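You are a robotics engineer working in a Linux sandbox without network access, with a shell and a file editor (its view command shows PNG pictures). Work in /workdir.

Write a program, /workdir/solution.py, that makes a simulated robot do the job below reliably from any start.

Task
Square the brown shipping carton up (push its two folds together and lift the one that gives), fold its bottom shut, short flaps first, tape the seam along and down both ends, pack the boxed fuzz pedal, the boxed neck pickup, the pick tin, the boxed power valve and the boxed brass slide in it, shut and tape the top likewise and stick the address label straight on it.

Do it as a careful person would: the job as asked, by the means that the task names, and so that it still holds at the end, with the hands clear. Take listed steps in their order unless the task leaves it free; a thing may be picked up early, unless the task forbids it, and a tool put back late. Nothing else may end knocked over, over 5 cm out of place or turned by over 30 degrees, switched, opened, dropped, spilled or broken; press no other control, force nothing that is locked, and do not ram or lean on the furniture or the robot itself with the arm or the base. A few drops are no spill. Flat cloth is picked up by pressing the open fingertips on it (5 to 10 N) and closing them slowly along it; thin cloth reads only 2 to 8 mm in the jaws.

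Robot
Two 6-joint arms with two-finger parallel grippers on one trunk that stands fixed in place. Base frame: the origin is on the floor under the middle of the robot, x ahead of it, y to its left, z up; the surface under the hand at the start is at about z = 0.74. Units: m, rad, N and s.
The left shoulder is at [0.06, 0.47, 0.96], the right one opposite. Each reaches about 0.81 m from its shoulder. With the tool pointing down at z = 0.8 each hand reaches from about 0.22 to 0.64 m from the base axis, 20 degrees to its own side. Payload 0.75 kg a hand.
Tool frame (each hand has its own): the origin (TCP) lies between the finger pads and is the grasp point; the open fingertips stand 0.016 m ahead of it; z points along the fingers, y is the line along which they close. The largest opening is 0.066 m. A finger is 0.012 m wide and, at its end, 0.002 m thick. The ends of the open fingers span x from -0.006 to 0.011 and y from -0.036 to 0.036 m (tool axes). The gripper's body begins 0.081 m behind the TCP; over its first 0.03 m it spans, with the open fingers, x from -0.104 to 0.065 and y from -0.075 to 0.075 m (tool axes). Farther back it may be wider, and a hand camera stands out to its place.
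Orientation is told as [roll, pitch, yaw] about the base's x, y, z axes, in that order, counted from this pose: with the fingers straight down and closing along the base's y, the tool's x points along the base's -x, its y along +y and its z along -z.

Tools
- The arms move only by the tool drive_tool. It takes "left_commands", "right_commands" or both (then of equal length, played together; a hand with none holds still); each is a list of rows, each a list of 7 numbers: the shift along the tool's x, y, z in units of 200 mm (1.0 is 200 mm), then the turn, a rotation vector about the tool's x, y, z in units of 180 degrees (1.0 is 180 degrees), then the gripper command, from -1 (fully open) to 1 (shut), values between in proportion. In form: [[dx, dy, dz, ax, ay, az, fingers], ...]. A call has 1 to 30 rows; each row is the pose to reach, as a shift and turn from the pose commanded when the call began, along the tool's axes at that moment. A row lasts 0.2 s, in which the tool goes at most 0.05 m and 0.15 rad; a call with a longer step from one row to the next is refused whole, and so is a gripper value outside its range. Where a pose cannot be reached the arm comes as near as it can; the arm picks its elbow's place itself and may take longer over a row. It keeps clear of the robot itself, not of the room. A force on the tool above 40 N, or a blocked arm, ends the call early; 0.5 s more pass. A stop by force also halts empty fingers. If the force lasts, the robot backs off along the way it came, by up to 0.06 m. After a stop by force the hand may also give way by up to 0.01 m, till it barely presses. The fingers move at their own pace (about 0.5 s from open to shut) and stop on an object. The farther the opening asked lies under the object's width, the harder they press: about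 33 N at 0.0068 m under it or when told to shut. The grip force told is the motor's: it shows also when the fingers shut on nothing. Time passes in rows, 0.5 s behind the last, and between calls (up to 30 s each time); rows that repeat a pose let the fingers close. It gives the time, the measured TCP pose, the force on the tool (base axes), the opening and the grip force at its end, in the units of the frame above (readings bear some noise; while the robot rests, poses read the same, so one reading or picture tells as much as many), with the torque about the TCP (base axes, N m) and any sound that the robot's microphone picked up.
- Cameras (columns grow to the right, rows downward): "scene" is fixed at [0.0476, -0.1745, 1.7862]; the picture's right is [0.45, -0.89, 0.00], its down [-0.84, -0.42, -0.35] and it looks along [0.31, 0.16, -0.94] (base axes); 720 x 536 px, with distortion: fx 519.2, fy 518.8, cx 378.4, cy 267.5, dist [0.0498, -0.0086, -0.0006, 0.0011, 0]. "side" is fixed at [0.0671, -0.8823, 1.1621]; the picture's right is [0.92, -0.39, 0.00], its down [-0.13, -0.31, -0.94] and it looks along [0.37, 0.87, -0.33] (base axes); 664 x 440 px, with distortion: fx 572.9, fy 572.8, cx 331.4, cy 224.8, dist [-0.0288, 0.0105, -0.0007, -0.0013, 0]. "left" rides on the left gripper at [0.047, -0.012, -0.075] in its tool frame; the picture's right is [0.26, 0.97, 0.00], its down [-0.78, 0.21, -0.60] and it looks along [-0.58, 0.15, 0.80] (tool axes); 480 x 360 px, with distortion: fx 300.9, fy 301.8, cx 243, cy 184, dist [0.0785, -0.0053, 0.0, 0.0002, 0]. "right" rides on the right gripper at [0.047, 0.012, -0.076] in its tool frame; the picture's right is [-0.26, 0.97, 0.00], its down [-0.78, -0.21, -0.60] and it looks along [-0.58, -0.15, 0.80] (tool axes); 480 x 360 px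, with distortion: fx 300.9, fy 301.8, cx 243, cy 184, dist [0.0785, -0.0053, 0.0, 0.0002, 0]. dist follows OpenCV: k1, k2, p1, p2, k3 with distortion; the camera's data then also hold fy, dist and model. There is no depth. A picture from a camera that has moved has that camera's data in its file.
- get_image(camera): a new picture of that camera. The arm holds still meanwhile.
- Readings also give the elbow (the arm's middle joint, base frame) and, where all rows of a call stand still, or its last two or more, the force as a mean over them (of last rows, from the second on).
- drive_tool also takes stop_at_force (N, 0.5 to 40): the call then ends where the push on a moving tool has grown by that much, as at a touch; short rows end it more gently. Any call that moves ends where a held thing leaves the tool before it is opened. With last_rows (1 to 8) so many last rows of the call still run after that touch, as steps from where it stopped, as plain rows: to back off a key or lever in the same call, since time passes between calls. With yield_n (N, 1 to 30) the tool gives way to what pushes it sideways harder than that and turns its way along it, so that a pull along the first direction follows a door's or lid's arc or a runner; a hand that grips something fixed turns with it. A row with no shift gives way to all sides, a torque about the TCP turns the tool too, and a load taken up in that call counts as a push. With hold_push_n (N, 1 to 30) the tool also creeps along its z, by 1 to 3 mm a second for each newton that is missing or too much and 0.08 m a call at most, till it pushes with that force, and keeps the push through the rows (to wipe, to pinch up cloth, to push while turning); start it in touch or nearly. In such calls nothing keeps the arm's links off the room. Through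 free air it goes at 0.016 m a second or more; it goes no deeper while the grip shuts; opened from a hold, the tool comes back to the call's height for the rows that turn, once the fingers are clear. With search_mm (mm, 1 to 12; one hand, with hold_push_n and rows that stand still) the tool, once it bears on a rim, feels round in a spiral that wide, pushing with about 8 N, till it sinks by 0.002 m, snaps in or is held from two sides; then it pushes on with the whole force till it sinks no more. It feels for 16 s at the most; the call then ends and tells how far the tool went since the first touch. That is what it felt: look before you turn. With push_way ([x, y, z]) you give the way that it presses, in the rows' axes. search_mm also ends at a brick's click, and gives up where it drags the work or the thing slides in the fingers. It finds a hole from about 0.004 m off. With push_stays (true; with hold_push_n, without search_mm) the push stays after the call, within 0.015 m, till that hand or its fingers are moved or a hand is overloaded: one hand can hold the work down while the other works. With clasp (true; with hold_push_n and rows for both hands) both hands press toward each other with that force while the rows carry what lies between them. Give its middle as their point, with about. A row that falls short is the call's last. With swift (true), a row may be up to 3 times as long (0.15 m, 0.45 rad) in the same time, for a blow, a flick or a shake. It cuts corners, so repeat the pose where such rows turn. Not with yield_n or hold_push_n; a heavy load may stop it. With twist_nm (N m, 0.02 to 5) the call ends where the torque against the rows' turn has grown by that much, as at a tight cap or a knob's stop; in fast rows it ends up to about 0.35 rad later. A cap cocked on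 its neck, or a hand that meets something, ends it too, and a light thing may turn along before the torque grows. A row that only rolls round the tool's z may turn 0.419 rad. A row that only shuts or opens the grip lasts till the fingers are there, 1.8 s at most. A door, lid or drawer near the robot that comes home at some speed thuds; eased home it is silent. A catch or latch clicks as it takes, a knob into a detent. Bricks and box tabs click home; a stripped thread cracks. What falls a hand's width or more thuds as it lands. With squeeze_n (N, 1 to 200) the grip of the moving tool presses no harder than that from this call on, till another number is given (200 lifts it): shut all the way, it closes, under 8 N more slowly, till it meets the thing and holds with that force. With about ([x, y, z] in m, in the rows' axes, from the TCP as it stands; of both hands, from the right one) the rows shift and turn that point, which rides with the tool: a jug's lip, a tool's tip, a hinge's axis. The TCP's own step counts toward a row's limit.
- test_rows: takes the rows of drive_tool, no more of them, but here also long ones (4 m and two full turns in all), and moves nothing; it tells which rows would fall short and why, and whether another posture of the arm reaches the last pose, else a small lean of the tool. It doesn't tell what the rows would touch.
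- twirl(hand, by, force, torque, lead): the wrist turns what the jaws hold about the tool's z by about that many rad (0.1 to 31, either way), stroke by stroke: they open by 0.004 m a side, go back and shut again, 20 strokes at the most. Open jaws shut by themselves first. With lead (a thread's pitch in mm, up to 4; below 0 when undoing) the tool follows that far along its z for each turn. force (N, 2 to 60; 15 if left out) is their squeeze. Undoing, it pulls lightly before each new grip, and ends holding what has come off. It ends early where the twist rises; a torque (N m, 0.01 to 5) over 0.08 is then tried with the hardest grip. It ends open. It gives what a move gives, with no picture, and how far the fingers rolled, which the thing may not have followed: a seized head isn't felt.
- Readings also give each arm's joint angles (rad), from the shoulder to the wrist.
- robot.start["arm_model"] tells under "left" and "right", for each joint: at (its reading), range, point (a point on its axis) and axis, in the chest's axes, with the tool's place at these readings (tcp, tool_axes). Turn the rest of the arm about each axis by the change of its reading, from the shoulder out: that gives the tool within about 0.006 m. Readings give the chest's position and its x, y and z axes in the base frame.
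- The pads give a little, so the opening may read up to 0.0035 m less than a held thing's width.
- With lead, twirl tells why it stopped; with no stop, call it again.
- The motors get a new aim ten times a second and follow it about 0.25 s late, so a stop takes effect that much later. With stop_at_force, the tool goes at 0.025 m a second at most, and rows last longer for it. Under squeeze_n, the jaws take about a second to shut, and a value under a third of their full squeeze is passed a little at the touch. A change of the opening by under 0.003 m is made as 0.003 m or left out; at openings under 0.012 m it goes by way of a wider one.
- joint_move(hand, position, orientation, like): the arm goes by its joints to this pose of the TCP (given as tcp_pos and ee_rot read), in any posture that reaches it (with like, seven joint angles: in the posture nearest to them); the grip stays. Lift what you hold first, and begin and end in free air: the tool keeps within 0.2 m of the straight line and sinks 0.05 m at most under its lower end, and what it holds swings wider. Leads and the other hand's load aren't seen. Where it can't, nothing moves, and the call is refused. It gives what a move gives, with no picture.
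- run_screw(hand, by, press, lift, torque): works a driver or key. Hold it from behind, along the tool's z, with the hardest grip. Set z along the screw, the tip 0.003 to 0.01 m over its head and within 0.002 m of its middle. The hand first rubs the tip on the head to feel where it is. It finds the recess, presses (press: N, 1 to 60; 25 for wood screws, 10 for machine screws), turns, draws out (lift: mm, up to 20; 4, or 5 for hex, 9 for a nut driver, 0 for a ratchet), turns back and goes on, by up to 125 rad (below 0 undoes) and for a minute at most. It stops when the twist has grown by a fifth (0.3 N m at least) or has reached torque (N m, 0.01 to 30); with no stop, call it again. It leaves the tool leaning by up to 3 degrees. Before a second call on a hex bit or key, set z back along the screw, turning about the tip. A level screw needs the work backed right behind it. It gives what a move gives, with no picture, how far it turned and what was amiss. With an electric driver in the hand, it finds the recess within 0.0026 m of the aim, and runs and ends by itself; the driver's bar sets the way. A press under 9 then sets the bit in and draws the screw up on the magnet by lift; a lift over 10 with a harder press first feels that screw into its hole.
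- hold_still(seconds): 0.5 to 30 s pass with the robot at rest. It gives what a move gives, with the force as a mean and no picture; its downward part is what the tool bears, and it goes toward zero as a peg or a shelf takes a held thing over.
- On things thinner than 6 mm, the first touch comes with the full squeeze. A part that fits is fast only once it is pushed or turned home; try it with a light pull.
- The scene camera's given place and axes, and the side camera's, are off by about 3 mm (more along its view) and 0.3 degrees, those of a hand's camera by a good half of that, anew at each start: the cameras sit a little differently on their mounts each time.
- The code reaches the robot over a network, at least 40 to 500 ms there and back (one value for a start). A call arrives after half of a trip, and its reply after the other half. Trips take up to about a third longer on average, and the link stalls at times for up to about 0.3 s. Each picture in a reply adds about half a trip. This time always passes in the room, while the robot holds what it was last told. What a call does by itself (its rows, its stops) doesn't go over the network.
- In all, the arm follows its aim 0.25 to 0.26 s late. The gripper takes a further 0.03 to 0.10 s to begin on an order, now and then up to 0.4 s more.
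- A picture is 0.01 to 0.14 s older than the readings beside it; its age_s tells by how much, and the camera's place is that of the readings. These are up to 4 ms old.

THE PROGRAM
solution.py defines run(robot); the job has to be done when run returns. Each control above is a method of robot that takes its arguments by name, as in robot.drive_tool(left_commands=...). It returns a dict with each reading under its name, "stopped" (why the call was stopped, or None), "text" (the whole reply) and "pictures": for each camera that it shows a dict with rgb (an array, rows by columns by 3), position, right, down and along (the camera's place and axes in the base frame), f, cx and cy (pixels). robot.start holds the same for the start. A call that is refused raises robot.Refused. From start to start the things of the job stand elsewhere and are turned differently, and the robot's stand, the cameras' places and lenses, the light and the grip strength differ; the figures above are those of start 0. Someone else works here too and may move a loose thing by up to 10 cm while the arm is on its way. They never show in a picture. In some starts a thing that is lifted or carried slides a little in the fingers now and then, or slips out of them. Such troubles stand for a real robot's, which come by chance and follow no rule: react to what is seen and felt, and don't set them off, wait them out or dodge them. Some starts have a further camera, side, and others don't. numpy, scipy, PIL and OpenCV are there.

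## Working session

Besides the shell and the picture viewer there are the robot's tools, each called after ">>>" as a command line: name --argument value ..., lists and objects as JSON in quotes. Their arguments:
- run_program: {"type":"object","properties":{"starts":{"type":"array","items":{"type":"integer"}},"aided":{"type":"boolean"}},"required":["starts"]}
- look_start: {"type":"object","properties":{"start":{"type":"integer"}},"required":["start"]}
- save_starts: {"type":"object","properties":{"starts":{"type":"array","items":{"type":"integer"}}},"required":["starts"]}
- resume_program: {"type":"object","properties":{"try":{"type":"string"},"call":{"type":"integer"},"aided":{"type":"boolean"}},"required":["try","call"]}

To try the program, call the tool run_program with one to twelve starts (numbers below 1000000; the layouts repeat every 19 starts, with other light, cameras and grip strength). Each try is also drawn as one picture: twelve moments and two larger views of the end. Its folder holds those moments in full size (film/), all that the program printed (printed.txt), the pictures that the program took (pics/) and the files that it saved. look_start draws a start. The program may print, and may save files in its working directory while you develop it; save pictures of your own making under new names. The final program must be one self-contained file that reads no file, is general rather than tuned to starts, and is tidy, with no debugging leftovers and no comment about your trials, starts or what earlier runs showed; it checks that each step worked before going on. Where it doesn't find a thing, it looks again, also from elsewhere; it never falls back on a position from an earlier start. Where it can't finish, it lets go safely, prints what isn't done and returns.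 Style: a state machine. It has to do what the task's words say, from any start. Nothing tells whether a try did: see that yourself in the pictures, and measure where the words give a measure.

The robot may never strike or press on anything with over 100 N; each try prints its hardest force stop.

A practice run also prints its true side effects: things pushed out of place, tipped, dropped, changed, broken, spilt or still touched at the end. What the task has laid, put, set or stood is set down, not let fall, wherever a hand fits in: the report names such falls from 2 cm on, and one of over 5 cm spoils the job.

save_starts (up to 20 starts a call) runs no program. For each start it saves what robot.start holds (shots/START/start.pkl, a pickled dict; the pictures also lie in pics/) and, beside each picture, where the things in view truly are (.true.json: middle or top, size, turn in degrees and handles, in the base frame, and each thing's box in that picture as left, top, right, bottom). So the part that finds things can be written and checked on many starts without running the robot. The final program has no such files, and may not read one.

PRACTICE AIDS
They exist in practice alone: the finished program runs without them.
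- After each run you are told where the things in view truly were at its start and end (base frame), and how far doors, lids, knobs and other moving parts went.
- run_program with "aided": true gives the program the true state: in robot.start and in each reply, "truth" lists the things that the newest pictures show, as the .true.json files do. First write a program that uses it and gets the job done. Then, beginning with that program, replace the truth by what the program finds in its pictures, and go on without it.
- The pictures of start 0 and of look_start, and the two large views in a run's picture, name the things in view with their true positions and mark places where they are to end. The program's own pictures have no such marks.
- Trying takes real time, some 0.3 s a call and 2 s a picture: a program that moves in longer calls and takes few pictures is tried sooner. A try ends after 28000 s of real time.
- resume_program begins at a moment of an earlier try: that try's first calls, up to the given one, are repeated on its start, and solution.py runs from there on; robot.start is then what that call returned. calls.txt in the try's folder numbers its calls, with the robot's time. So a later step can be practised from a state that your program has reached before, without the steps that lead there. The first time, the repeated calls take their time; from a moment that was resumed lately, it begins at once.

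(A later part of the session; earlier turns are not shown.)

```bash
cd /workdir && cat src/g_roller.py src/g_poses.py && cat src/f2_sight.py
```

```text
# ---------------------------------------------------------------- the tape gun in the hand

# The tries at a stretch of tape: how much harder (N), how much farther on, and how far aside.
PRESSES = (0, 0, 0), (0.7, 0.007, -0.006), (1, -0.005, 0.008), (1, 0.003, -0.012), (2, 0.01, 0)
# Where the roller's middle is when it touches an end of the carton, or its top.
AT_END, ON_TOP = LONG + 0.0015 + ROLLER_RADIUS, 0.0015 + ROLLER_RADIUS


class Roller:
    """Works the tape gun by its roller. A place is (y, z, pitch) or (y, z, pitch, cant) in the carton's frame."""

    def __init__(self, body, sight, stand):
        self.body, self.arm, self.sight, self.stand = body, body.right, sight, stand
        self.point = ROLLER.copy()      # in the gun's frame, as sight and touch have corrected it
        self.shut = self.arm.opening

    def hand(self, place, twist=0.0, aside=0.0):
        return self.stand @ shifted(taping(self.point, *place), X * aside) @ gun_grip(twist)

    def roll(self, *places, push=Z * 0, twist=0.0, aside=0.0, speed=0.08, **options):
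        self.arm.point = apply(inv(gun_grip(twist)), self.point)
        self.body.line(right=[self.hand(place, twist, aside) for place in places], holding=True, speed=speed,
                       pushes=dict(right=self.stand[:3, :3] @ push), **options)

    def hover(self, place):
        self.roll(place, speed=0.12, free=True)
        self.body.settle(0.002, sides=["right"])
        self.shut = min(self.shut, self.arm.opening)

    def line_up(self, place):
        """Holds the roller over the seam, and sees from the other hand how far it hangs to the side."""
        self.hover(place)
        self.point[2] -= self.sight.roller(self.stand, self.arm.pose @ inv(GUN_GRIP) @ frame(self.point - ROLLER))

    def press(self, place, normal, push, aside=0.0):
        """Presses at a place on a face, and tells whether tape is heard to come off the roll.

        The handle pries the jaws open as it twists, and the wrist makes up for that.
        How far the hand is held off the face tells where the roller is."""
        arm, face = self.arm, normal @ taping(self.point, *place)[:3, :3]
        self.body.sounds = []

        def twist():
            return (normal[2] - normal[1]) * np.interp(arm.opening - self.shut, *TWISTS) * DEG

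        for _ in range(6):
            self.roll(place, push=push, twist=twist(), aside=aside, speed=0.05, rows=2)
            miss = apply(inv(self.stand) @ arm.pose @ inv(gun_grip(twist())), self.point) - (aside, *place[:2])
            if arm.opening > self.shut + (0.004 if normal[2] else 0.01) or abs(miss[1]) > 0.02:
                raise Trouble("the roller is caught")
            self.point[:2] -= face[:2] * np.clip(miss @ normal, -0.008, 0.008)
            self.point[:2] = np.clip(self.point, ROLLER - 0.025, ROLLER + 0.025)[:2]
            if "rip" in self.body.sounds or abs(arm.miss @ self.stand[:3, :3] @ normal) < 0.003:
                break
        return "rip" in self.body.sounds

    def lay(self, normal, way, *places):
        """Presses the tape on stretch by stretch, harder and a little off the place wherever it does not take."""
        force, lead, silent = 6 - 0.5 * abs(normal[1]), 0.0, 0
        for k, (y, z, *angles) in enumerate(places):
            insist = silent or k == 0 or k == len(places) - 1 and way[2] < 0
            for more, on, aside in PRESSES if insist else PRESSES[:1]:
                place = *(vec(y, z) + way[1:] * (lead + on)), *angles
                if self.press(place, normal, -normal * (force + more), aside - 0.006 * abs(normal[1])):
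                    force, lead, silent = min(7, force + more), np.clip(lead + on * 0.7, -0.007, 0.007), 0
                    self.point[2] += aside * 0.7
                    break
            else:
                silent += 1
            if silent > 1:
                raise Trouble("the tape does not take")

    def approach(self, high):
        """Comes in from the side, and feels for the top beside the seam."""
        beside = shifted(self.hand((-0.085, 0.05 + high, 86)), -self.stand[:3, 0] * 0.1)
        self.body.line(right=beside, speed=0.12, holding=True)
        self.line_up((-0.085, ON_TOP + 0.025, 86))
        self.roll((-0.085, ON_TOP + 0.02, 86), aside=-0.045)
        self.press((-0.085, ON_TOP, 86), Z, -Z * 3, -0.045)
        self.roll((-0.085, ON_TOP + 0.015, 86), (-0.135, ON_TOP + 0.015, 90), speed=0.12, aside=-0.045)

    def far_half(self):
        self.hover((-0.135, -0.043, 92))
        untwisted = self.point[1]
        self.lay(-Y, Z, *((-AT_END, z, 84 - 100 * z) for z in (-0.042, -0.023, -0.005)))
        self.roll((-AT_END - 0.008, -0.004, 86), (-AT_END - 0.008, ON_TOP + 0.02, 80))
        self.point[1] = untwisted
        self.line_up((-0.086, ON_TOP + 0.02, 76))
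        self.lay(Z, Y, *((y, ON_TOP, 76) for y in np.linspace(-0.084, -0.004, 5)))

    def near_half(self):
        """Lays the rest of the tape, and draws the gun away till the blade has cut it."""
        self.lay(Z, Y, *((y, ON_TOP, 76 - 120 * y) for y in np.linspace(0.016, 0.095, 5)))
        self.roll((0.097, ON_TOP + 0.012, 62), (AT_END + 0.015, ON_TOP + 0.012, 40))
        self.hover((AT_END + 0.012, -0.006, 31, 8))
        self.lay(Y, -Z, *((AT_END, z, 31 - 50 * z, 8) for z in (-0.006, -0.028, -0.049)))
        self.roll((0.135, -0.04, 35, 8), (0.15, 0.03, 45), (0.15, 0.1, 55), speed=0.1)

    def tear_off(self):
        """Lifts the gun off the carton till the tape parts, wherever the roller has got to."""
        self.arm.resync()
        along = apply(inv(self.stand) @ self.arm.pose, self.arm.point)[1]
        away = shifted(self.arm.aim, self.stand[:3, 1] * np.sign(along) * 0.02 + Z * 0.01)
        with contextlib.suppress(Trouble):
            self.body.line(right=[away, shifted(away, Z * 0.13)], speed=0.1)


# ---------------------------------------------------------------- hand poses, in the frames of the things

def leaning(toward, lean, closing, point=(0, 0, 0)):
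    """A hand with its fingertips at a point and its wrist leaning by some degrees toward a side."""
    return tool(np.array(point, float), -Z * np.cos(lean * DEG) - toward * np.sin(lean * DEG), closing, TIP)


def touching(hand, normal):
    """Moves a hand off a face so far that the rim of its fingertips just touches."""
    return shifted(hand, normal * (np.abs(normal @ hand[:3, :3]) @ (0.006, 0.002, 0)))


def flap_point(hinge, outward, angle, radius, lift=0.0):
    """A point on the outer face of a flap that is folded in by some degrees, and the normal there."""
    cos, sin = np.cos(angle * DEG), np.sin(angle * DEG)
    normal = outward * cos + Z * sin
    return hinge + radius * (Z * cos - outward * sin) + normal * (BOARD + lift), normal


def at_fold(y, z, lean, opening=0.0):
    """A hand whose right fingertip is at a fold of the flat carton."""
    hand = leaning(Y, lean, Y, (0, y, z))
    return shifted(hand, hand[:3, 1] * opening / 2)


def on_short_flap(sign, angle, lift=0.0):
    """The left (1) or right (-1) hand on its short flap, with the flat of a fingertip."""
    point, normal = flap_point(vec(0.008, sign * LONG, -0.004), sign * Y, angle, 0.055 - angle / 8000, lift)
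    return touching(leaning(sign * Y, np.interp(angle, (50, 100), (30, 38)), Y, point), normal)


def spanning(angle, lift=0.0):
    """The open left hand with one finger on the left short flap; once that is flat, the other meets the right one."""
    point, _ = flap_point(vec(-0.02, LONG, -0.004), Y, angle, np.interp(angle, (60, 98), (0.058, 0.068)), lift)
    toward = vec(-15, np.interp(angle, (0, 90), (22, 2)), 0)
    hand = leaning(unit(toward), norm(toward), Y, point + Z * 0.001)
    return shifted(hand, -hand[:3, 1] * OPENING / 2)


def on_long_flap(sign, angle, lift=0.0):
    """The right hand on the far (1) or near (-1) long flap."""
    taper = max(0, 0.012 * np.sin((18 - angle) * DEG))
    point, normal = flap_point(vec(sign * WIDE, -0.04, 0), sign * X, angle, 0.058 - max(0, angle) / 15000, lift + taper)
    return touching(leaning(-Y, 38, X, point), normal)


def inside_long_flap(sign, angle, lift=0.0):
    """The left (1) or right (-1) hand on the inner face of the far or near long flap."""
    point, normal = flap_point(sign * WIDE * X, sign * X, angle, 0.058, -2 * BOARD - lift)
    return touching(leaning(sign * Y, 33, -sign * X, point), -normal)


def at_corners(carton, diagonal, wide=0.0, back=0.0):
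    """Both hands, 0.04 m open, round two opposite upright edges of a standing carton."""
    hands, facing = [], rot(Z * np.clip(yaw_of(carton), -20 * DEG, 68 * DEG))      # as far as the wrists can follow
    for sign in (1, -1):
        out = sign * facing @ unit((diagonal, 1, 0))
        corner = apply(carton, (sign * diagonal * (WIDE + BOARD), sign * (LONG + BOARD), -0.022))
        hand = leaning(unit(out / 2 + sign * Y), 25, diagonal * sign * np.cross(Z, out), corner + out * (wide - 0.015))
        hands.append(hand @ frame((0, 0, -back)))
    return hands


def prongs(point, roll, tilt, out):
    """Both hands with their open fingertips on the carton's ends."""
    hands = []
    for sign in (1, -1):
        hand = touching(leaning(sign * Y, 90 - tilt, sign * X, point + sign * Y * (LONG + BOARD + out)), sign * Y)
        hands.append(turned(hand, Y * roll * DEG, point))
    return hands


GUN_GRIP = leaning(X, 4, -Y, (-0.047, -0.018, -0.023))


def gun_grip(twist):
    """The right hand on the handle of a gun that has twisted in the jaws."""
    return turned(GUN_GRIP, -Z * twist, GUN_GRIP[:3, 3])


def gun_on_nose(share):
    """The tape gun on its way from lying flat (0) to standing on its roller (1), so that it cannot droop."""
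    axes = rot(-Z * 18 * DEG * share ** 2) @ rot(Y * 45 * DEG * share ** 0.8) @ rot(X * 74 * DEG * share ** 1.2)
    rim = ROLLER - Z * GUN_HEIGHT
    return frame(rim - axes @ rim + Z * (ROLLER_RADIUS - 0.003) * norm(axes[2, :2]), axes)


def taping(roller, y, z, pitch, cant=0.0):
    """The tape gun with its roller in the plane of the seam and its nose pitched down."""
    nose = -Z * np.sin(pitch * DEG) - Y * np.cos(pitch * DEG)
    axes = rot(Y * cant * DEG) @ np.column_stack([nose, np.cross(-X, nose), -X])
    return frame(vec(0, y, z) - axes @ roller, axes)


def on_good(name):
    """The left hand round one of the goods; near the carton's ends it leans toward the middle."""
    along = PACKING[name][1]
    return leaning(-np.sign(along) * Y, (abs(along) - 0.025) / 0.11 / DEG, np.sign(along) * X, (0, 0, -0.015))


def at_label(y, z, pitch, opening=0.0):
    """The right hand at the label's free end, slanting away from the trunk, its lower fingertip at y and z."""
    cos, sin = np.cos(pitch * DEG), np.sin(pitch * DEG)
    hand = tool(vec(-0.0375, y, z), vec(-0.2, cos, -sin), vec(0, sin, cos), TIP)
    return shifted(hand, hand[:3, 1] * opening / 2)


def on_label(along, lift=0.0):
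    """The left hand's fingertips on the label."""
    toward = vec(-0.6, 0.8, 0)
    return touching(leaning(toward, 30, np.cross(toward, Z), (along, 0, lift)), Z)


def under_label(angle, opening):
    """The right hand with the label's edge on its lower finger, the label tipped about its other edge."""
    edge = vec(1 - 2 * np.cos(angle * DEG), 2 * np.sin(angle * DEG)) * LABEL[1] / 2
    return at_label(*(edge + 0.016 * vec(np.cos(42 * DEG), -np.sin(42 * DEG))), 42, opening)


# ---------------------------------------------------------------- finding the things

CLOSE_FIT = 0.02, 0.02, 0.004       # how freely a thing that is seen from close by may shift


def carton_shape(carton):
    """The walls and flaps of a carton, and the tape on its seam."""
    stance, pose, rack, flaps = carton
    cos, sin = np.cos(rack * DEG), np.sin(rack * DEG)
    doubled = BOARD * abs(cos) ** 9
    depth = WIDE * sin + doubled
    if stance in ("tube", "side"):
        pose, flaps = pose @ frame(Z * (depth + BOARD), rot(-Y * np.pi / 2)), TAPED if stance == "side" else UPRIGHT
    else:
        pose = pose @ frame(-Z * DEEP)
    solids, slant = [], vec(sin, -cos, 0)
    if flaps == TAPED:
        solids.append(block(pose @ frame(Z * (DEEP - 0.012)), (TAPE / 2, LONG + BOARD + 0.0003, BOARD + 0.0123)))
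    walls = ((vec(-depth, WIDE * cos, 0), -X, LONG, DEEP), (vec(depth, 2 * doubled - WIDE * cos, 0), X, LONG, DEEP),
             (vec(doubled, LONG, 0), np.cross(Z, slant), WIDE, DEEP - 2 * BOARD),
             (vec(-doubled, 2 * doubled - LONG, 0), np.cross(slant, Z), WIDE, DEEP - 2 * BOARD))
    for (middle, outward, half, high), angle in zip(walls, (*flaps, flaps[2])):
        wall = pose @ frame(middle, np.column_stack([np.cross(Z, outward), Z, outward]))
        solids.append(block(wall, (half + BOARD / 2, high, BOARD)))
        for end, fold in ((1, angle), (-1, 90 * (stance == "top"))):
            flap = wall @ frame(Y * end * high, rot(-X * end * fold * DEG)) @ frame(Y * end * FLAP / 2)
            solids.append(block(flap, (half - 0.0015, FLAP / 2 + 0.001, BOARD - 0.0004)))
    return solids


def tray_shape(pose):
    return [block(pose @ frame(Z * 0.006), (0.135, 0.11, 0.006))]


def gun_shape(pose):
    """The tape gun's reel with its hub, and its handle."""
    reel = pose @ frame(REEL)
    hub = [disc(reel @ frame(Z * 0.023), 0.0365, 0.002), disc(reel @ frame(Z * 0.025), 0.013, 0.003)]
    return [disc(reel, 0.054, 0.024), *hub, block(pose @ frame((-0.088, -0.018, 0)), (0.063, 0.009, 0.011))]


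def nose_shape(pose):
    """The tape on its way from the reel to the roller."""
    return [gun_shape(pose)[0], block(pose @ frame(ROLLER), (0.011, 0.011, 0.024)),
            block(pose @ flat_frame(0.111, -0.017, 0, -61 * DEG), (0.04, 0.0003, 0.024))]


def good_shape(size):
    """A box with its two printed stripes, for a frame in the middle of its top."""
    length, width, height = size
    return lambda pose: [block(pose @ frame(-Z * height / 2), np.array(size) / 2)] + [
        block(pose @ frame((0, sign * (width / 2 - 0.0045), -0.001)), (length / 2 - 0.0025, width / 30, 0.0011))
        for sign in (1, -1)]


def label_shape(pose):
    return [block(pose @ frame(-Z * 0.0003), (LABEL[0] / 2, LABEL[1] / 2, 0.0003))]


def fit_carton(eyes, guess, flaps_too=False):
    def vary(values):
        x, y, yaw, rack, near, far = (*values, 0, 0)[:6]
        return Carton(guess.stance, guess.pose @ flat_frame(x, y, 0, yaw), max(guess.rack + rack, 2),
                      tuple(np.add(guess.flaps, (near, far, 0))))

    return fit(eyes, carton_shape, vary, (0.02, 0.02, 0.15, 10, 15, 15)[:6 if flaps_too else 4], 0.012)


def find_carton(eyes, guesses):
    """Searches round each guess, and then for the angles of the flaps."""
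    seeds = []
    for guess in guesses:
        turn = (36 if guess.rack < 10 else 20) * DEG
        moves = search(eyes, carton_shape(guess), 0.024, guess.pose[:3, 3], 0.12, turn, 3)
        seeds += [(score, guess._replace(pose=move @ guess.pose)) for score, move in moves]
    best = best_of(fit_carton(eyes, seed) for _, seed in sorted(seeds, key=lambda seed: -seed[0])[:4])
    if best.thing.stance in ("tube", "side") or best.thing.flaps == TAPED:
        return best
    for which in (0, 1, 2):
        tried = []
        for angle in (0, 50, 88) if which == 2 else range(-60, 56, 5):
            flaps = list(best.thing.flaps)
            flaps[which] = angle
            flaps[2] = 88 if max(flaps[:2]) > 36 else flaps[2]
            tried.append(match(eyes, carton_shape, best.thing._replace(flaps=tuple(flaps)), 0.012, best.shifts))
        best = best_of([best._replace(score=best.score + 12)] + tried)
    return fit_carton(eyes, best.thing, flaps_too=True)


def other_cartons(near, possible):
    """For each stance that is possible, guesses at a carton that is not as it was expected."""
    for stance, flaps in possible.items():
        racks = (2, 25, 50, 75, 100) if stance == "tube" else (70, 90, 110) if stance == "bottom" else (90,)
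        yield [Carton(stance, flat_frame(*near.pose[:2, 3], LEVELS[stance], yaw * DEG), rack, flaps)
               for rack in racks for yaw in (-33, 0, 33, 66)]


def bench_tint(views):
    """The bench's colour in a camera's pictures, which tells the cast of that camera and of the light."""
    grid = level_grid(np.arange(0.3, 0.6, 0.01), np.arange(-0.5, 0.6, 0.01), TABLE)
    light, tints = (np.vstack([view.sample(grid, image(view))[view.shows(grid)] for view in views])
                    for image in (lambda view: view.rgb, View.tints))
    return np.median(tints[light.sum(1) > np.median(light.sum(1))], axis=0)


def colours_at(view, bench, points):
    """For each point of a grid, the name of the thing whose colour it has."""
    apart = np.linalg.norm((view.sample(points, view.tints()) - bench)[..., None, :] - list(TINTS.values()), axis=-1)
    return np.where(view.shows(points) & (apart.min(-1) < 0.4), np.array(list(TINTS))[apart.argmin(-1)], "")


def find_goods(eye, bench, name, middle):
    """Places where one of the goods may lie, on either of its long faces: by its colour, and then by its edges."""
    length, width, height = GOODS[name]
    grid = level_grid(*(np.arange(-0.18, 0.18, 0.004) + at for at in middle[:2]), TRAY_FLOOR + height / 2)
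    likeness = cv2.GaussianBlur((colours_at(eye.view, bench, grid) == name).astype(float), (0, 0), 2.5)
    count, patches = cv2.connectedComponents(np.uint8(likeness > max(0.06, likeness.max() / 4)))
    patches = sorted((grid[patches == k] for k in range(1, count)), key=len)[-4:]
    for patch, size, yaw in itertools.product(patches, {GOODS[name], (length, height, width)}, (0, 60, 120)):
        guess = flat_frame(*patch.mean(0)[:2], TRAY_FLOOR + size[2], yaw * DEG)
        found = locate([eye], good_shape(size), guess, 0.005, 0.04, 32, CLOSE_FIT)
        behind = patch + unit(patch - eye.origin) * length
        covered = 1 - unhidden(behind, good_shape(size)(found.thing), eye.origin).mean()
        top = apply(found.thing, level_grid(*(np.linspace(-0.45, 0.45, 9) * side for side in size[:2]), 0))
        colours = colours_at(eye.view, bench, top)
        if (colours == name).mean() >= max(0.07, *((colours == other).mean() for other in GOODS)):
            quality = found.quality - 0.04 * (size != GOODS[name]) - max(0, 0.55 - covered)
            yield Found(quality, quality, Good(found.thing, size), found.shifts)


def sure(name, least, *founds):
    """The best of some finds, if the pictures bear it out well enough."""
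    if not founds or best_of(founds).quality < least:
        raise Unseen(f"the {name} is not to be seen")
    return best_of(founds).thing


class Sight:
    """Finds the things of the job in fresh pictures."""

    def __init__(self, body):
        self.body, self.bench, self.eyes = body, None, []

    def look(self, *cameras):
        self.eyes = [Eye(self.body.look(camera)) for camera in cameras]
        return self.eyes

    def station(self, views, aside):
        """The tray on the left and the tape gun to the right of the carton, in the pictures of a look round."""
        def eyes_on(pose):
            around = apply(pose, level_grid(*[np.linspace(-0.2, 0.2, 9)] * 2, 0))
            return [Eye(view) for view in views[:1] + sorted(views[1:], key=lambda view: view.shows(around).sum())[-3:]]

        self.bench = bench_tint([view for view in views if view.camera == "left"])
        guess = frame(vec(0.41, 0.32, TABLE) + aside)
        tray = sure("tray", 0.38, locate(eyes_on(guess), tray_shape, guess, 0.012, 0.16, 8))
        guess = shifted(tray, vec(0, -0.57, GUN_HEIGHT) + aside)
        return tray, sure("tape gun", 0.33, locate(eyes_on(guess), gun_shape, guess, 0.008, 0.12, 24))

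    def carton(self, expected, possible):
        founds = [find_carton(self.look("scene", *SIDES), [expected])]
        if founds[0].quality < 0.42:
            founds += [find_carton(self.eyes, guesses) for guesses in other_cartons(expected, possible)]
        return sure("carton", 0.33, *founds)

    def check_unmoved(self, carton):
        """Makes sure that the carton is still where it was seen."""
        def shape(pose):
            return carton_shape(carton._replace(pose=pose))

        eyes = self.look("scene")
        near, far = (locate(eyes, shape, carton.pose, 0.012, *room) for room in ((0, 0), (0.12, 20)))
        found = far if far.quality > near.quality + 0.07 else near
        distance, angle = gap(found.thing, carton.pose)
        if found.quality > 0.28 and (distance > 0.016 or angle > 8 * DEG):
            raise Trouble("the carton has been moved")

    def tape_on(self, carton):
        """Whether the last pictures show tape all along the seam and down both ends."""
        seam = [(0, y, 0.003) for y in np.linspace(-0.085, 0.085, 10)]
        seam += [(0, sign * (LONG + 0.003), z) for sign in (1, -1) for z in (-0.013, -0.029)]
        points = apply(carton.pose, np.array(seam)[:, None] + np.outer((-0.045, -0.008, 0.008, 0.045), X))
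        orange = np.full(len(seam), np.nan)
        for eye in self.eyes:
            seen = eye.view.shows(points).all(1) & unhidden(points[:, 1], carton_shape(carton), eye.origin)
            contrast = eye.view.sample(points, eye.view.tints()) @ (1, -1, 0) @ (-0.5, 0.5, 0.5, -0.5)
            orange[seen] = np.fmax(orange, contrast)[seen]
        return not (orange < 0.25).any()

    def gun(self, guess):
        rough = sure("tape gun", 0.33, locate(self.look("scene", "right"), gun_shape, guess, 0.008, 0.12, 24))
        seeds = (turned(rough, Z * angle * DEG, apply(rough, REEL)) for angle in range(-9, 10, 3))
        founds = (locate(self.eyes[1:], gun_shape, seed, 0.008, 0, 0, CLOSE_FIT) for seed in seeds)
        return sure("tape gun", 0.44, *founds)

    def roller(self, stand, gun):
        """How much farther to the side of the seam the roller hangs than the gun's supposed pose tells."""
        eyes = self.look("left")
        shut = locate(eyes, lambda pose: carton_shape(Carton("top", pose, 90, HELD_SHUT)), stand, 0.006, 0.014, 0,
                      (0.008, 0.004, 0.002), (1e-4, 1e-4, 0.03))
        nose = locate(eyes, nose_shape, gun, 0.004, 0.026, 0, (0.005, 0.005, 0.012), (0.03, 0.03, 0.03))
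        seam = (apply(shut.thing, -Y * 0.09) - apply(stand, -Y * 0.09)) @ stand[:3, 0]
        if shut.quality < 0.21 or abs(seam) > 0.012:
            seam = 0.0
        return (apply(nose.thing, ROLLER) - apply(gun, ROLLER)) @ stand[:3, 0] - seam if nose.quality > 0.28 else 0.0

    def good(self, name, middle):
        return sure(name, 0.4, *find_goods(self.look("left")[0], self.bench, name, middle))

    def good_close_by(self, name, good):
        found = locate(self.look("left"), good_shape(good.size), good.pose, 0.005, 0.025, 12, CLOSE_FIT)
        return good._replace(pose=sure(name, 0.38, found))

    def good_inside(self, name, stand):
        """Whether the colour of one of the goods shows in the open carton."""
        inside = apply(stand, level_grid(np.arange(-0.06, 0.06, 0.003), np.arange(-0.09, 0.09, 0.003), -0.05))
        return (colours_at(self.body.look("left"), self.bench, inside) == name).mean() > 0.015

    def label(self, guess, reach):
        found = locate(self.look("right"), label_shape, guess, 0.004, reach, 12, (0.02, 0.02, 0.006))
        return sure("label", 0.5, found)

    def held_label(self, guess):
        found = locate(self.look("scene", "left"), label_shape, guess, 0.005, 0.03, 20, (0.01, 0.01, 0.008), [0.15] * 3)
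        return sure("label", 0.42, found)

    def label_on(self, place):
        """Whether the last pictures show the label straight at its place."""
        found = locate(self.eyes, label_shape, place, 0.005, 0.03, 25)
        return found.quality > 0.42 and gap(found.thing, place)[1] < 10 * DEG
```

```bash
cd /workdir && sed -n 1,345p src/h_job.py
```

```text
# ---------------------------------------------------------------- the job

LOOK_ROUND = [(0.34, -0.69, 2.46, 0.05, 1.23, -0.14), (-0.04, -0.39, 2.25, 0.02, 1.01, -1.54),
              (0.36, 0.27, 1.58, 0.19, 1.40, -1.08), (0.69, 0.16, 1.85, -0.58, 0.58, -0.18),
              (0.64, 0.21, 1.73, 0.55, 0.67, 0.37), (0.79, 0.23, 1.62, -0.13, 0.88, 0.36),
              (1.15, -0.07, 2.02, -0.27, 1.49, 1.00), (1.09, -0.05, 1.94, -0.29, 1.02, 2.39),
              (0.93, -0.33, 2.17, -0.02, 1.04, 1.65)]
TAPING_YAW = 65 * DEG
NEAREST_GRIP = 0.232        # how far ahead a thing has to lie for the open hand to clear the trunk
# The force (N) between the folds at each angle (degrees) of the opening carton.
SQUARING = ((2, 8), (4, 17), (7, 21), (11, 21), (16, 17), (23, 12), (32, 8), (45, 6), (60, 5), (75, 4), (90, 4))
# Shifts of the viewpoint for looking again, and from the tray to the parts of the bench where a lost box may lie.
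ASIDES = [vec(x, y, 0) / 100 for x, y in ((0, 0), (-4, 5), (4, -5), (-4, -5), (4, 5))]
ROUND_TRAY = [vec(x, y, 0) / 100 for x, y in ((0, 0), (5, -5), (-8, -12), (-8, 12), (12, 12), (12, -20))]


def down(**forces):
    return {side: -Z * force for side, force in forces.items()}


def seek(look, asides=ASIDES):
    """Looks from one place after another, till what is sought is seen."""
    for aside in asides:
        try:
            return look(aside)
        except (Unseen, OutOfReach) as trouble:
            last = trouble
    raise Unseen(last)


class Job:
    """The state machine: each state does one step and returns the next state."""

    def __init__(self, robot):
        self.body = Body(robot)
        self.left, self.right = self.body.left, self.body.right
        self.sight = Sight(self.body)
        self.tray = self.spots = self.gun = self.gun_home = self.carton = self.expected = self.taken_from = None
        self.folded, self.strips, self.taped = set(), collections.Counter(), set()      # by stance
        self.unchecked = False      # whether a strip of tape has been laid and not yet looked at
        self.to_pack, self.heights, self.label = list(PACKING), dict.fromkeys((None, *PACKING), 0), "unused"
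        self.load = {}      # for a hand that holds something: the state that deals with it after a mishap

    def expect(self, stance, pose, **shape):
        self.expected = Carton(stance, flat_frame(*pose[:2, 3], LEVELS[stance], yaw_of(pose)), **shape)
        return self.inspect

    def placed(self, spot, across=0.02, along=0.02, turn=10):
        miss = inv(self.spots[spot]) @ self.carton.pose
        return abs(miss[0, 3]) < across and abs(miss[1, 3]) < along and abs(yaw_of(miss)) < turn * DEG

    def watching(self, aside):
        """Both hands up where their cameras look at the carton from either side."""
        target = np.minimum(self.expected.pose[:3, 3] + aside, (0.45, 9, 0.86))
        return [arm.peering(leaning(arm.sign * Y, 25, arm.sign * X), target, 0.47 - (target[2] - TABLE) / 5)
                for arm in (self.left, self.right)]

    def look_at_carton(self, aside):
        self.body.swing(*self.watching(aside), openings={side: OPENING for side in SIDES if side not in self.load})
        possible = {stance: TAPED if self.strips[stance] else CREASED if stance in self.folded else UPRIGHT
                    for stance in (("bottom", "side", "top") if self.taped else ("tube", "bottom"))}
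        return self.sight.carton(self.expected._replace(pose=shifted(self.expected.pose, 2 * aside)), possible)

    # ------------------------------------------------------------ looking and deciding

    def survey(self):
        """Looks round to calibrate the arms, and lays out the work spots between the tray and the tape gun."""
        body = self.body
        body.swing(*(leaning(Y, 0, Y, (0.27, sign * 0.58, 1.06)) for sign in (1, -1)),
                   openings=dict(left=OPENING, right=OPENING))
        views = [body.look("scene")]
        for angles in LOOK_ROUND:
            body.swing(vec(*angles), vec(*angles))
            views += [body.look(side) for side in SIDES]
        calibrate(body, views)
        self.tray, self.gun = seek(lambda aside: self.sight.station(views, 2 * aside))
        x, y = self.tray[:2, 3]
        middle = max(0.38, x - 0.06), np.clip(0, y - 0.375, y - 0.255), TABLE
        self.spots = {"flat": flat_frame(max(0.325, x - 0.09), y - 0.305, TABLE, 0),
                      "bottom": flat_frame(*middle, 0), "taping": flat_frame(*middle, TAPING_YAW),
                      "top": flat_frame(max(0.335, x - 0.11), min(0.06, y - 0.256), TABLE, 0)}
        return self.expect("tube", flat_frame(x, y - 0.325, TABLE, 0), rack=2)

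    def inspect(self):
        self.carton = self.expected = seek(self.look_at_carton)
        return self.next_step

    def next_step(self):
        """Goes on with the step that the carton is ready for."""
        stance, _, rack, (near, far, _) = self.carton
        if stance == "tube":
            if rack > 68:
                return self.stand_up
            return self.square if rack > 10 or self.placed("flat", 0.015, 0.006, 3) else self.centre
        if stance == "side":
            return self.set_upright
        if min(near, far) > 36:
            self.folded.add(stance)
        if self.unchecked:
            return self.check_tape if self.placed("bottom") else self.turn_back
        if stance in self.taped:
            if stance == "top":
                return self.see_to_label
            return self.lay_down if self.placed("bottom") else self.turn_back
        if stance in self.folded:
            return self.tape if self.placed("taping", 0.015, 0.015, 6) else self.turn_to_tape
        if stance == "bottom" and abs(rack - 90) > 5.5 or not (
                self.placed(stance, 0.04, 0.04, 17) if max(near, far) < -15 else self.placed(stance)):
            return self.true_up
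        if stance == "top" and self.to_pack:
            return self.take_good if max(near, far) < -22 else self.spread
        return self.spread if near > 15 or 15 < far < 36 else self.fold

    def see_to_label(self):
        if "right" in self.load:
            return self.stick_label
        if self.label == "unused":
            return self.take_label if self.placed("taping", 0.025, 0.025, 10) else self.turn_to_tape
        if self.label == "laid":
            return self.press_label
        if self.sight.label_on(self.carton.pose @ LABEL_PLACE):
            self.label = "straight"
        return self.report

    def recover(self):
        """Backs the hands off what they touch, and sees to what they hold before anything else."""
        for arm in (self.left, self.right):
            arm.resync()
        for side, arm in sorted(self.body.arms.items(), key=lambda item: item[0] in self.load):
            with contextlib.suppress(Trouble):
                if side not in self.load:
                    self.body.fingers(arm, arm.opening + 0.012)
                    self.body.line(**{side: arm.aim @ frame((0, 0, -0.05))}, speed=0.06)
            with contextlib.suppress(Trouble):
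                rise = Z * np.clip(1.06 - arm.aim[2, 3], 0.02, 0.25)
                self.body.line(**{side: [shifted(arm.aim, rise * 0.7), shifted(arm.aim, rise + arm.sign * Y * 0.08)]},
                               speed=0.1)
        return next(iter(self.load.values()), self.inspect if self.spots else self.survey)

    def give_up(self):
        """Puts back what the hands hold, or else sets it down where it is, and draws them clear."""
        for side in list(self.load):
            arm = self.body.arms[side]
            with contextlib.suppress(Trouble):
                self.load[side]()
            if self.load.pop(side, None):
                with contextlib.suppress(Trouble):
                    self.body.lower(arm, shifted(arm.aim, Z * (TABLE - arm.tip[2])))
            arm.carry()
        self.recover()
        return self.report

    def report(self):
        steps = {"squaring the carton": self.carton and self.carton.stance != "tube",
                 "shutting and taping the bottom": "bottom" in self.taped,
                 "packing the " + ", ".join(self.to_pack): not self.to_pack,
                 "shutting and taping the top": "top" in self.taped,
                 "sticking the label on straight": self.label == "straight"}
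        undone = [step for step, done in steps.items() if not done]
        print("Not done: " + "; ".join(undone) + "." if undone else "The carton is packed, taped and labelled.")

    # ------------------------------------------------------------ erecting

    def centre(self):
        """Slides the flat carton to the middle between the tray and the tape gun."""
        body, flat, goal = self.body, self.carton.pose, self.spots["flat"]

        def on_top(carton, lift=0.0):
            return [leaning(sign * Y, 24, Y, apply(carton, (0, sign * 0.115, 0.009 + lift))) for sign in (1, -1)]

        body.swing(*on_top(flat, 0.09), openings=dict(left=0, right=0))
        self.sight.check_unmoved(self.carton)
        body.both(on_top(flat, 0.02), free=True)
        body.both(on_top(flat), speed=0.05, rows=4, pushes=down(left=4, right=4))
        body.both(*(on_top(blend(flat, goal, t)) for t in (0.25, 0.5, 0.75, 1)), speed=0.08,
                  pushes=down(left=4, right=4))
        body.both(on_top(goal, 0.02), on_top(goal, 0.09), free=True)
        return self.expect("tube", goal, rack=2)

    def square(self):
        """Pushes the folds together, lifts the right one, and leans the tube over so that it stays square."""
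        body, start = self.body, self.carton.rack if self.carton.rack > 6 else 2
        flat = self.carton.pose @ frame((np.clip(self.gun[0, 3] - 0.042 - self.carton.pose[0, 3], -0.035, 0), 0, 0))
        along, fork = flat[:3, 1], 0.026
        half, rise = LONG + 0.07 * np.cos(start * DEG), 0.14 * np.sin(start * DEG) - 0.005

        def hands(y_left, z_left, y_right, z_right, opening=0.0, lean=22):
            return flat @ at_fold(y_left, z_left, lean), flat @ at_fold(y_right, z_right, -15, opening)

        def apart(by, z):
            return hands(half + by, z, -half - by, z + rise)

        body.swing(*apart(0.01, 0.12), openings=dict(left=0, right=0))
        body.both(apart(0.01, 0.06), free=True)
        self.sight.check_unmoved(self.carton)
        body.both(apart(0.01, 0.012), speed=0.1, free=True)
        body.both(apart(0.01, -0.003), speed=0.03)
        low = self.left.tip[2] - TABLE + 0.0025
        high = self.right.tip[2] - TABLE + 0.0078 if start == 2 else rise + 0.005
        body.both(hands(half + 0.01, low + 0.004, -half - 0.01, high + 0.012), speed=0.05, free=True)
        body.both(hands(half + 0.008, low + 0.003, -half - 0.007, high + 0.008, fork), speed=0.05, free=True,
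                  openings=dict(right=fork))
        body.both(hands(half + 0.007, low, -half - 0.006, high, fork), speed=0.02, free=True)
        body.settle(0.0007)
        fork = self.right.opening
        body.both(hands(half - 0.002, low, -half + 0.006, high, fork), speed=0.02)
        y_left = apply(inv(flat), self.left.tip)[1]
        y_right = apply(inv(flat) @ self.right.pose, (0, -fork / 2, TIP))[1]

        def open_to(angle, force):
            """Tells how far the left fold has been pushed in, and by how much the folds hold the hands apart."""
            cos, sin = np.cos(angle * DEG), np.sin(angle * DEG)
            inward, downward = unit(vec(0.2 + 0.14 * cos, 0.14 * sin)) * force
            closed = np.cos(start * DEG) - cos
            body.both(hands(y_left - 0.12 * closed, low + np.interp(angle, (7, 32), (0, 0.004)),
                            y_right + 0.02 * closed, high - rise + 0.14 * sin - 0.005,
                            fork, np.interp(angle, (55, 88), (22, 43))), speed=0.08, rows=3,
                      pushes=dict(left=-along * inward, right=along * inward - Z * downward))
            return closed, (self.left.miss - self.right.miss) @ along

        for angle, force in (step for step in SQUARING if step[0] >= start):
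            for harder in (force, 23, 27, 30):
                closed, stuck = open_to(angle, harder)
                if angle > 35 or stuck < angle / 5000:
                    break
            else:
                open_to(start, 5)
                body.both(apart(0.01, 0.012), speed=0.05)
                raise Trouble("the carton does not open")
        top = flat @ at_fold(y_right + 0.02 * closed, high - rise + 0.139, 4, fork)
        body.line(right=top, rows=5, pushes=dict(right=along - Z * 7))
        body.line(left=[shifted(self.left.aim, along * y + Z * z) for y, z in ((0.02, 0.03), (0.09, 0.2))], free=True)

        def over(angle):
            hand = turned(top, flat[:3, 0] * (angle - 88) * DEG / 2, apply(top, Z * TIP))
            cos, sin = np.cos(angle * DEG), np.sin(angle * DEG)
            return shifted(hand, 0.14 * (along * (np.cos(88 * DEG) - cos) + Z * (sin - 1)))

        body.line(right=[over(94), over(100)], speed=0.06, pushes=dict(right=along * 2 - Z * 3))
        body.line(right=[over(angle) for angle in range(106, 137, 6)], speed=0.06, pushes=dict(right=along * 2 - Z * 3))
        body.line(right=[shifted(self.right.pose, Z * 0.03 - along * 0.02),
                         shifted(self.right.pose, Z * 0.09 - along * 0.1)], speed=0.05)
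        return self.expect("tube", self.carton.pose @ frame((0, y_left - 0.12 * closed - LONG - 0.016, 0)), rack=79)

    def tip_over(self, core, outline, point, opening, roll, tilt, turn, goal):
        """Clasps the carton by its ends, gives it a quarter turn about its seam and sets it down at a goal."""
        body, drift = self.body, np.zeros((2, 3))

        def hands(pose, out=0.0, lift=0.0):
            return [shifted(pose @ hand, Z * lift - off) for hand, off in zip(prongs(point, roll, tilt, out), drift)]

        def tipped(share):
            pose = blend(core, goal, share) @ frame(axes=rot(Y * turn * DEG * share))
            return shifted(pose, Z * (TABLE - apply(pose, outline)[:, 2].min()))

        def squeeze(pose, force):
            return dict(left=-pose[:3, 1] * force, right=pose[:3, 1] * force)

        body.swing(*(arm.posture(hand, -1) for arm, hand in zip((self.left, self.right), hands(core, 0.09, 0.2))),
                   openings=dict(left=opening, right=opening))
        body.both(hands(core, 0.045, 0.1), free=True)
        self.sight.check_unmoved(self.carton)
        body.both(hands(core, 0.022), free=True)
        body.settle()
        body.both(hands(core), speed=0.03, pushes=squeeze(core, 2))
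        body.both(hands(core), rows=3, pushes=squeeze(core, 7))
        drift[:, 0] = self.left.miss[0], self.right.miss[0]
        body.both(hands(core), rows=3, pushes=squeeze(core, 8))
        body.both(*(hands(tipped(share), lift=0.015) for share in np.linspace(0, 1, 7)), pushes=squeeze(goal, 8))
        body.both(hands(tipped(1), lift=-0.002), speed=0.04, pushes=squeeze(goal, 6))
        body.both(hands(tipped(1), 0.02), speed=0.05, free=True)
        body.both(hands(tipped(1), 0.04, 0.03), hands(tipped(1), 0.09, 0.18), free=True)

    def stand_up(self):
        """Stands the squared tube on its top flaps."""
        core = self.carton.pose @ frame((0, -0.03 / np.tan(self.carton.rack * DEG), WIDE + BOARD))
        outline = [(x * (DEEP + FLAP), 0, z * (WIDE + BOARD)) for x in (1, -1) for z in (1, -1)]
        self.tip_over(core, outline, vec(0, 0, 0.036), OPENING, -45, 11.5, 90, self.spots["bottom"])
        return self.expect("bottom", self.spots["bottom"], rack=87)

    def lay_down(self):
        """Lays the carton on its side, the taped bottom toward the robot."""
        outline = [(x * (WIDE + BOARD), 0, z) for x in (1, -1) for z in (DEEP + BOARD, -DEEP - FLAP)]
        self.tip_over(self.carton.pose @ frame((0, 0, -DEEP)), outline, vec(0.039, 0, 0.011), OPENING, 45, 15, -90,
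                      self.spots["bottom"])
        return self.expect("side", self.spots["bottom"])

    def set_upright(self):
        outline = [(x, 0, z * (WIDE + BOARD)) for x in (-DEEP - BOARD, DEEP + FLAP) for z in (1, -1)]
        self.tip_over(self.carton.pose @ frame((0, 0, WIDE + BOARD)), outline, vec(0.033, 0, 0.047), 0.044, 60, 17, -90,
                      self.spots["top"])
        return self.expect("top", self.spots["top"])

    def turn(self, spot, diagonal=1, squeeze=0.001):
        """Brings the standing carton to a spot by two of its upright edges."""
        body, stand = self.body, self.carton.pose
        goal = shifted(self.spots[spot], Z * (stand[2, 3] - TABLE))
        wide = 0.025 + 0.05 * abs(np.cos(self.carton.rack * DEG))
        body.swing(*at_corners(stand, diagonal, wide, 0.07), openings=dict(left=0.04, right=0.04))
        self.sight.check_unmoved(self.carton)
        body.both(at_corners(stand, diagonal, wide), free=True)
        body.settle()
        body.both(at_corners(stand, diagonal, -squeeze), speed=0.05)
        body.both(*(at_corners(blend(stand, goal, share), diagonal, -squeeze) for share in np.linspace(0, 1, 9)[1:]),
                  speed=0.12)
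        body.both(at_corners(goal, diagonal, 0.02), at_corners(goal, diagonal, 0.02, 0.09), free=True)
        return self.expect(self.carton.stance, goal, flaps=self.carton.flaps)

    def true_up(self):
        """Squares the standing carton by its long diagonal and sets it straight."""
        if self.carton.rack < 87 and abs(yaw_of(self.carton.pose)) < 30 * DEG:
            return self.turn(self.carton.stance, -1, 0.005)
        return self.turn(self.carton.stance)

    def turn_to_tape(self):
        return self.turn("taping")

    def turn_back(self):
        return self.turn("bottom")

    # ------------------------------------------------------------ closing

    def move(self, left=(), right=(), **options):
        """Takes the hands through poses given in the carton's frame."""
        self.body.line(*([self.carton.pose @ hand for hand in path] or None for path in (left, right)), **options)

    def push_long_flap(self, sign, start):
        """The right hand folds the far (1) or near (-1) long flap flat, and stays on it."""
        body, move, inward = self.body, self.move, -sign * self.carton.pose[:3, 0]
        behind = on_long_flap(sign, start, 0.012)
        move(right=[shifted(behind, Z * 0.045 - Y * 0.07), shifted(behind, Z * 0.045)], free=True)
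        body.settle(0.002, sides=["right"])
        move(right=[behind], speed=0.08, free=True)
        for end, push in ((10, inward * 4), (35, inward * 5 - Z * 2), (60, inward * 3 - Z * 4), (92, -Z * 7)):
            if end > start:
                move(right=[on_long_flap(sign, angle) for angle in np.linspace(start, end, 4)], speed=0.06,
                     pushes=dict(right=push))
                start = end
            if self.right.miss[2] > 0.02:
                raise Trouble("the long flap jams")

    def fold_short_flaps(self):
        """Folds the short flaps in, both at once so that the carton stays put, and keeps them down with one hand."""
```

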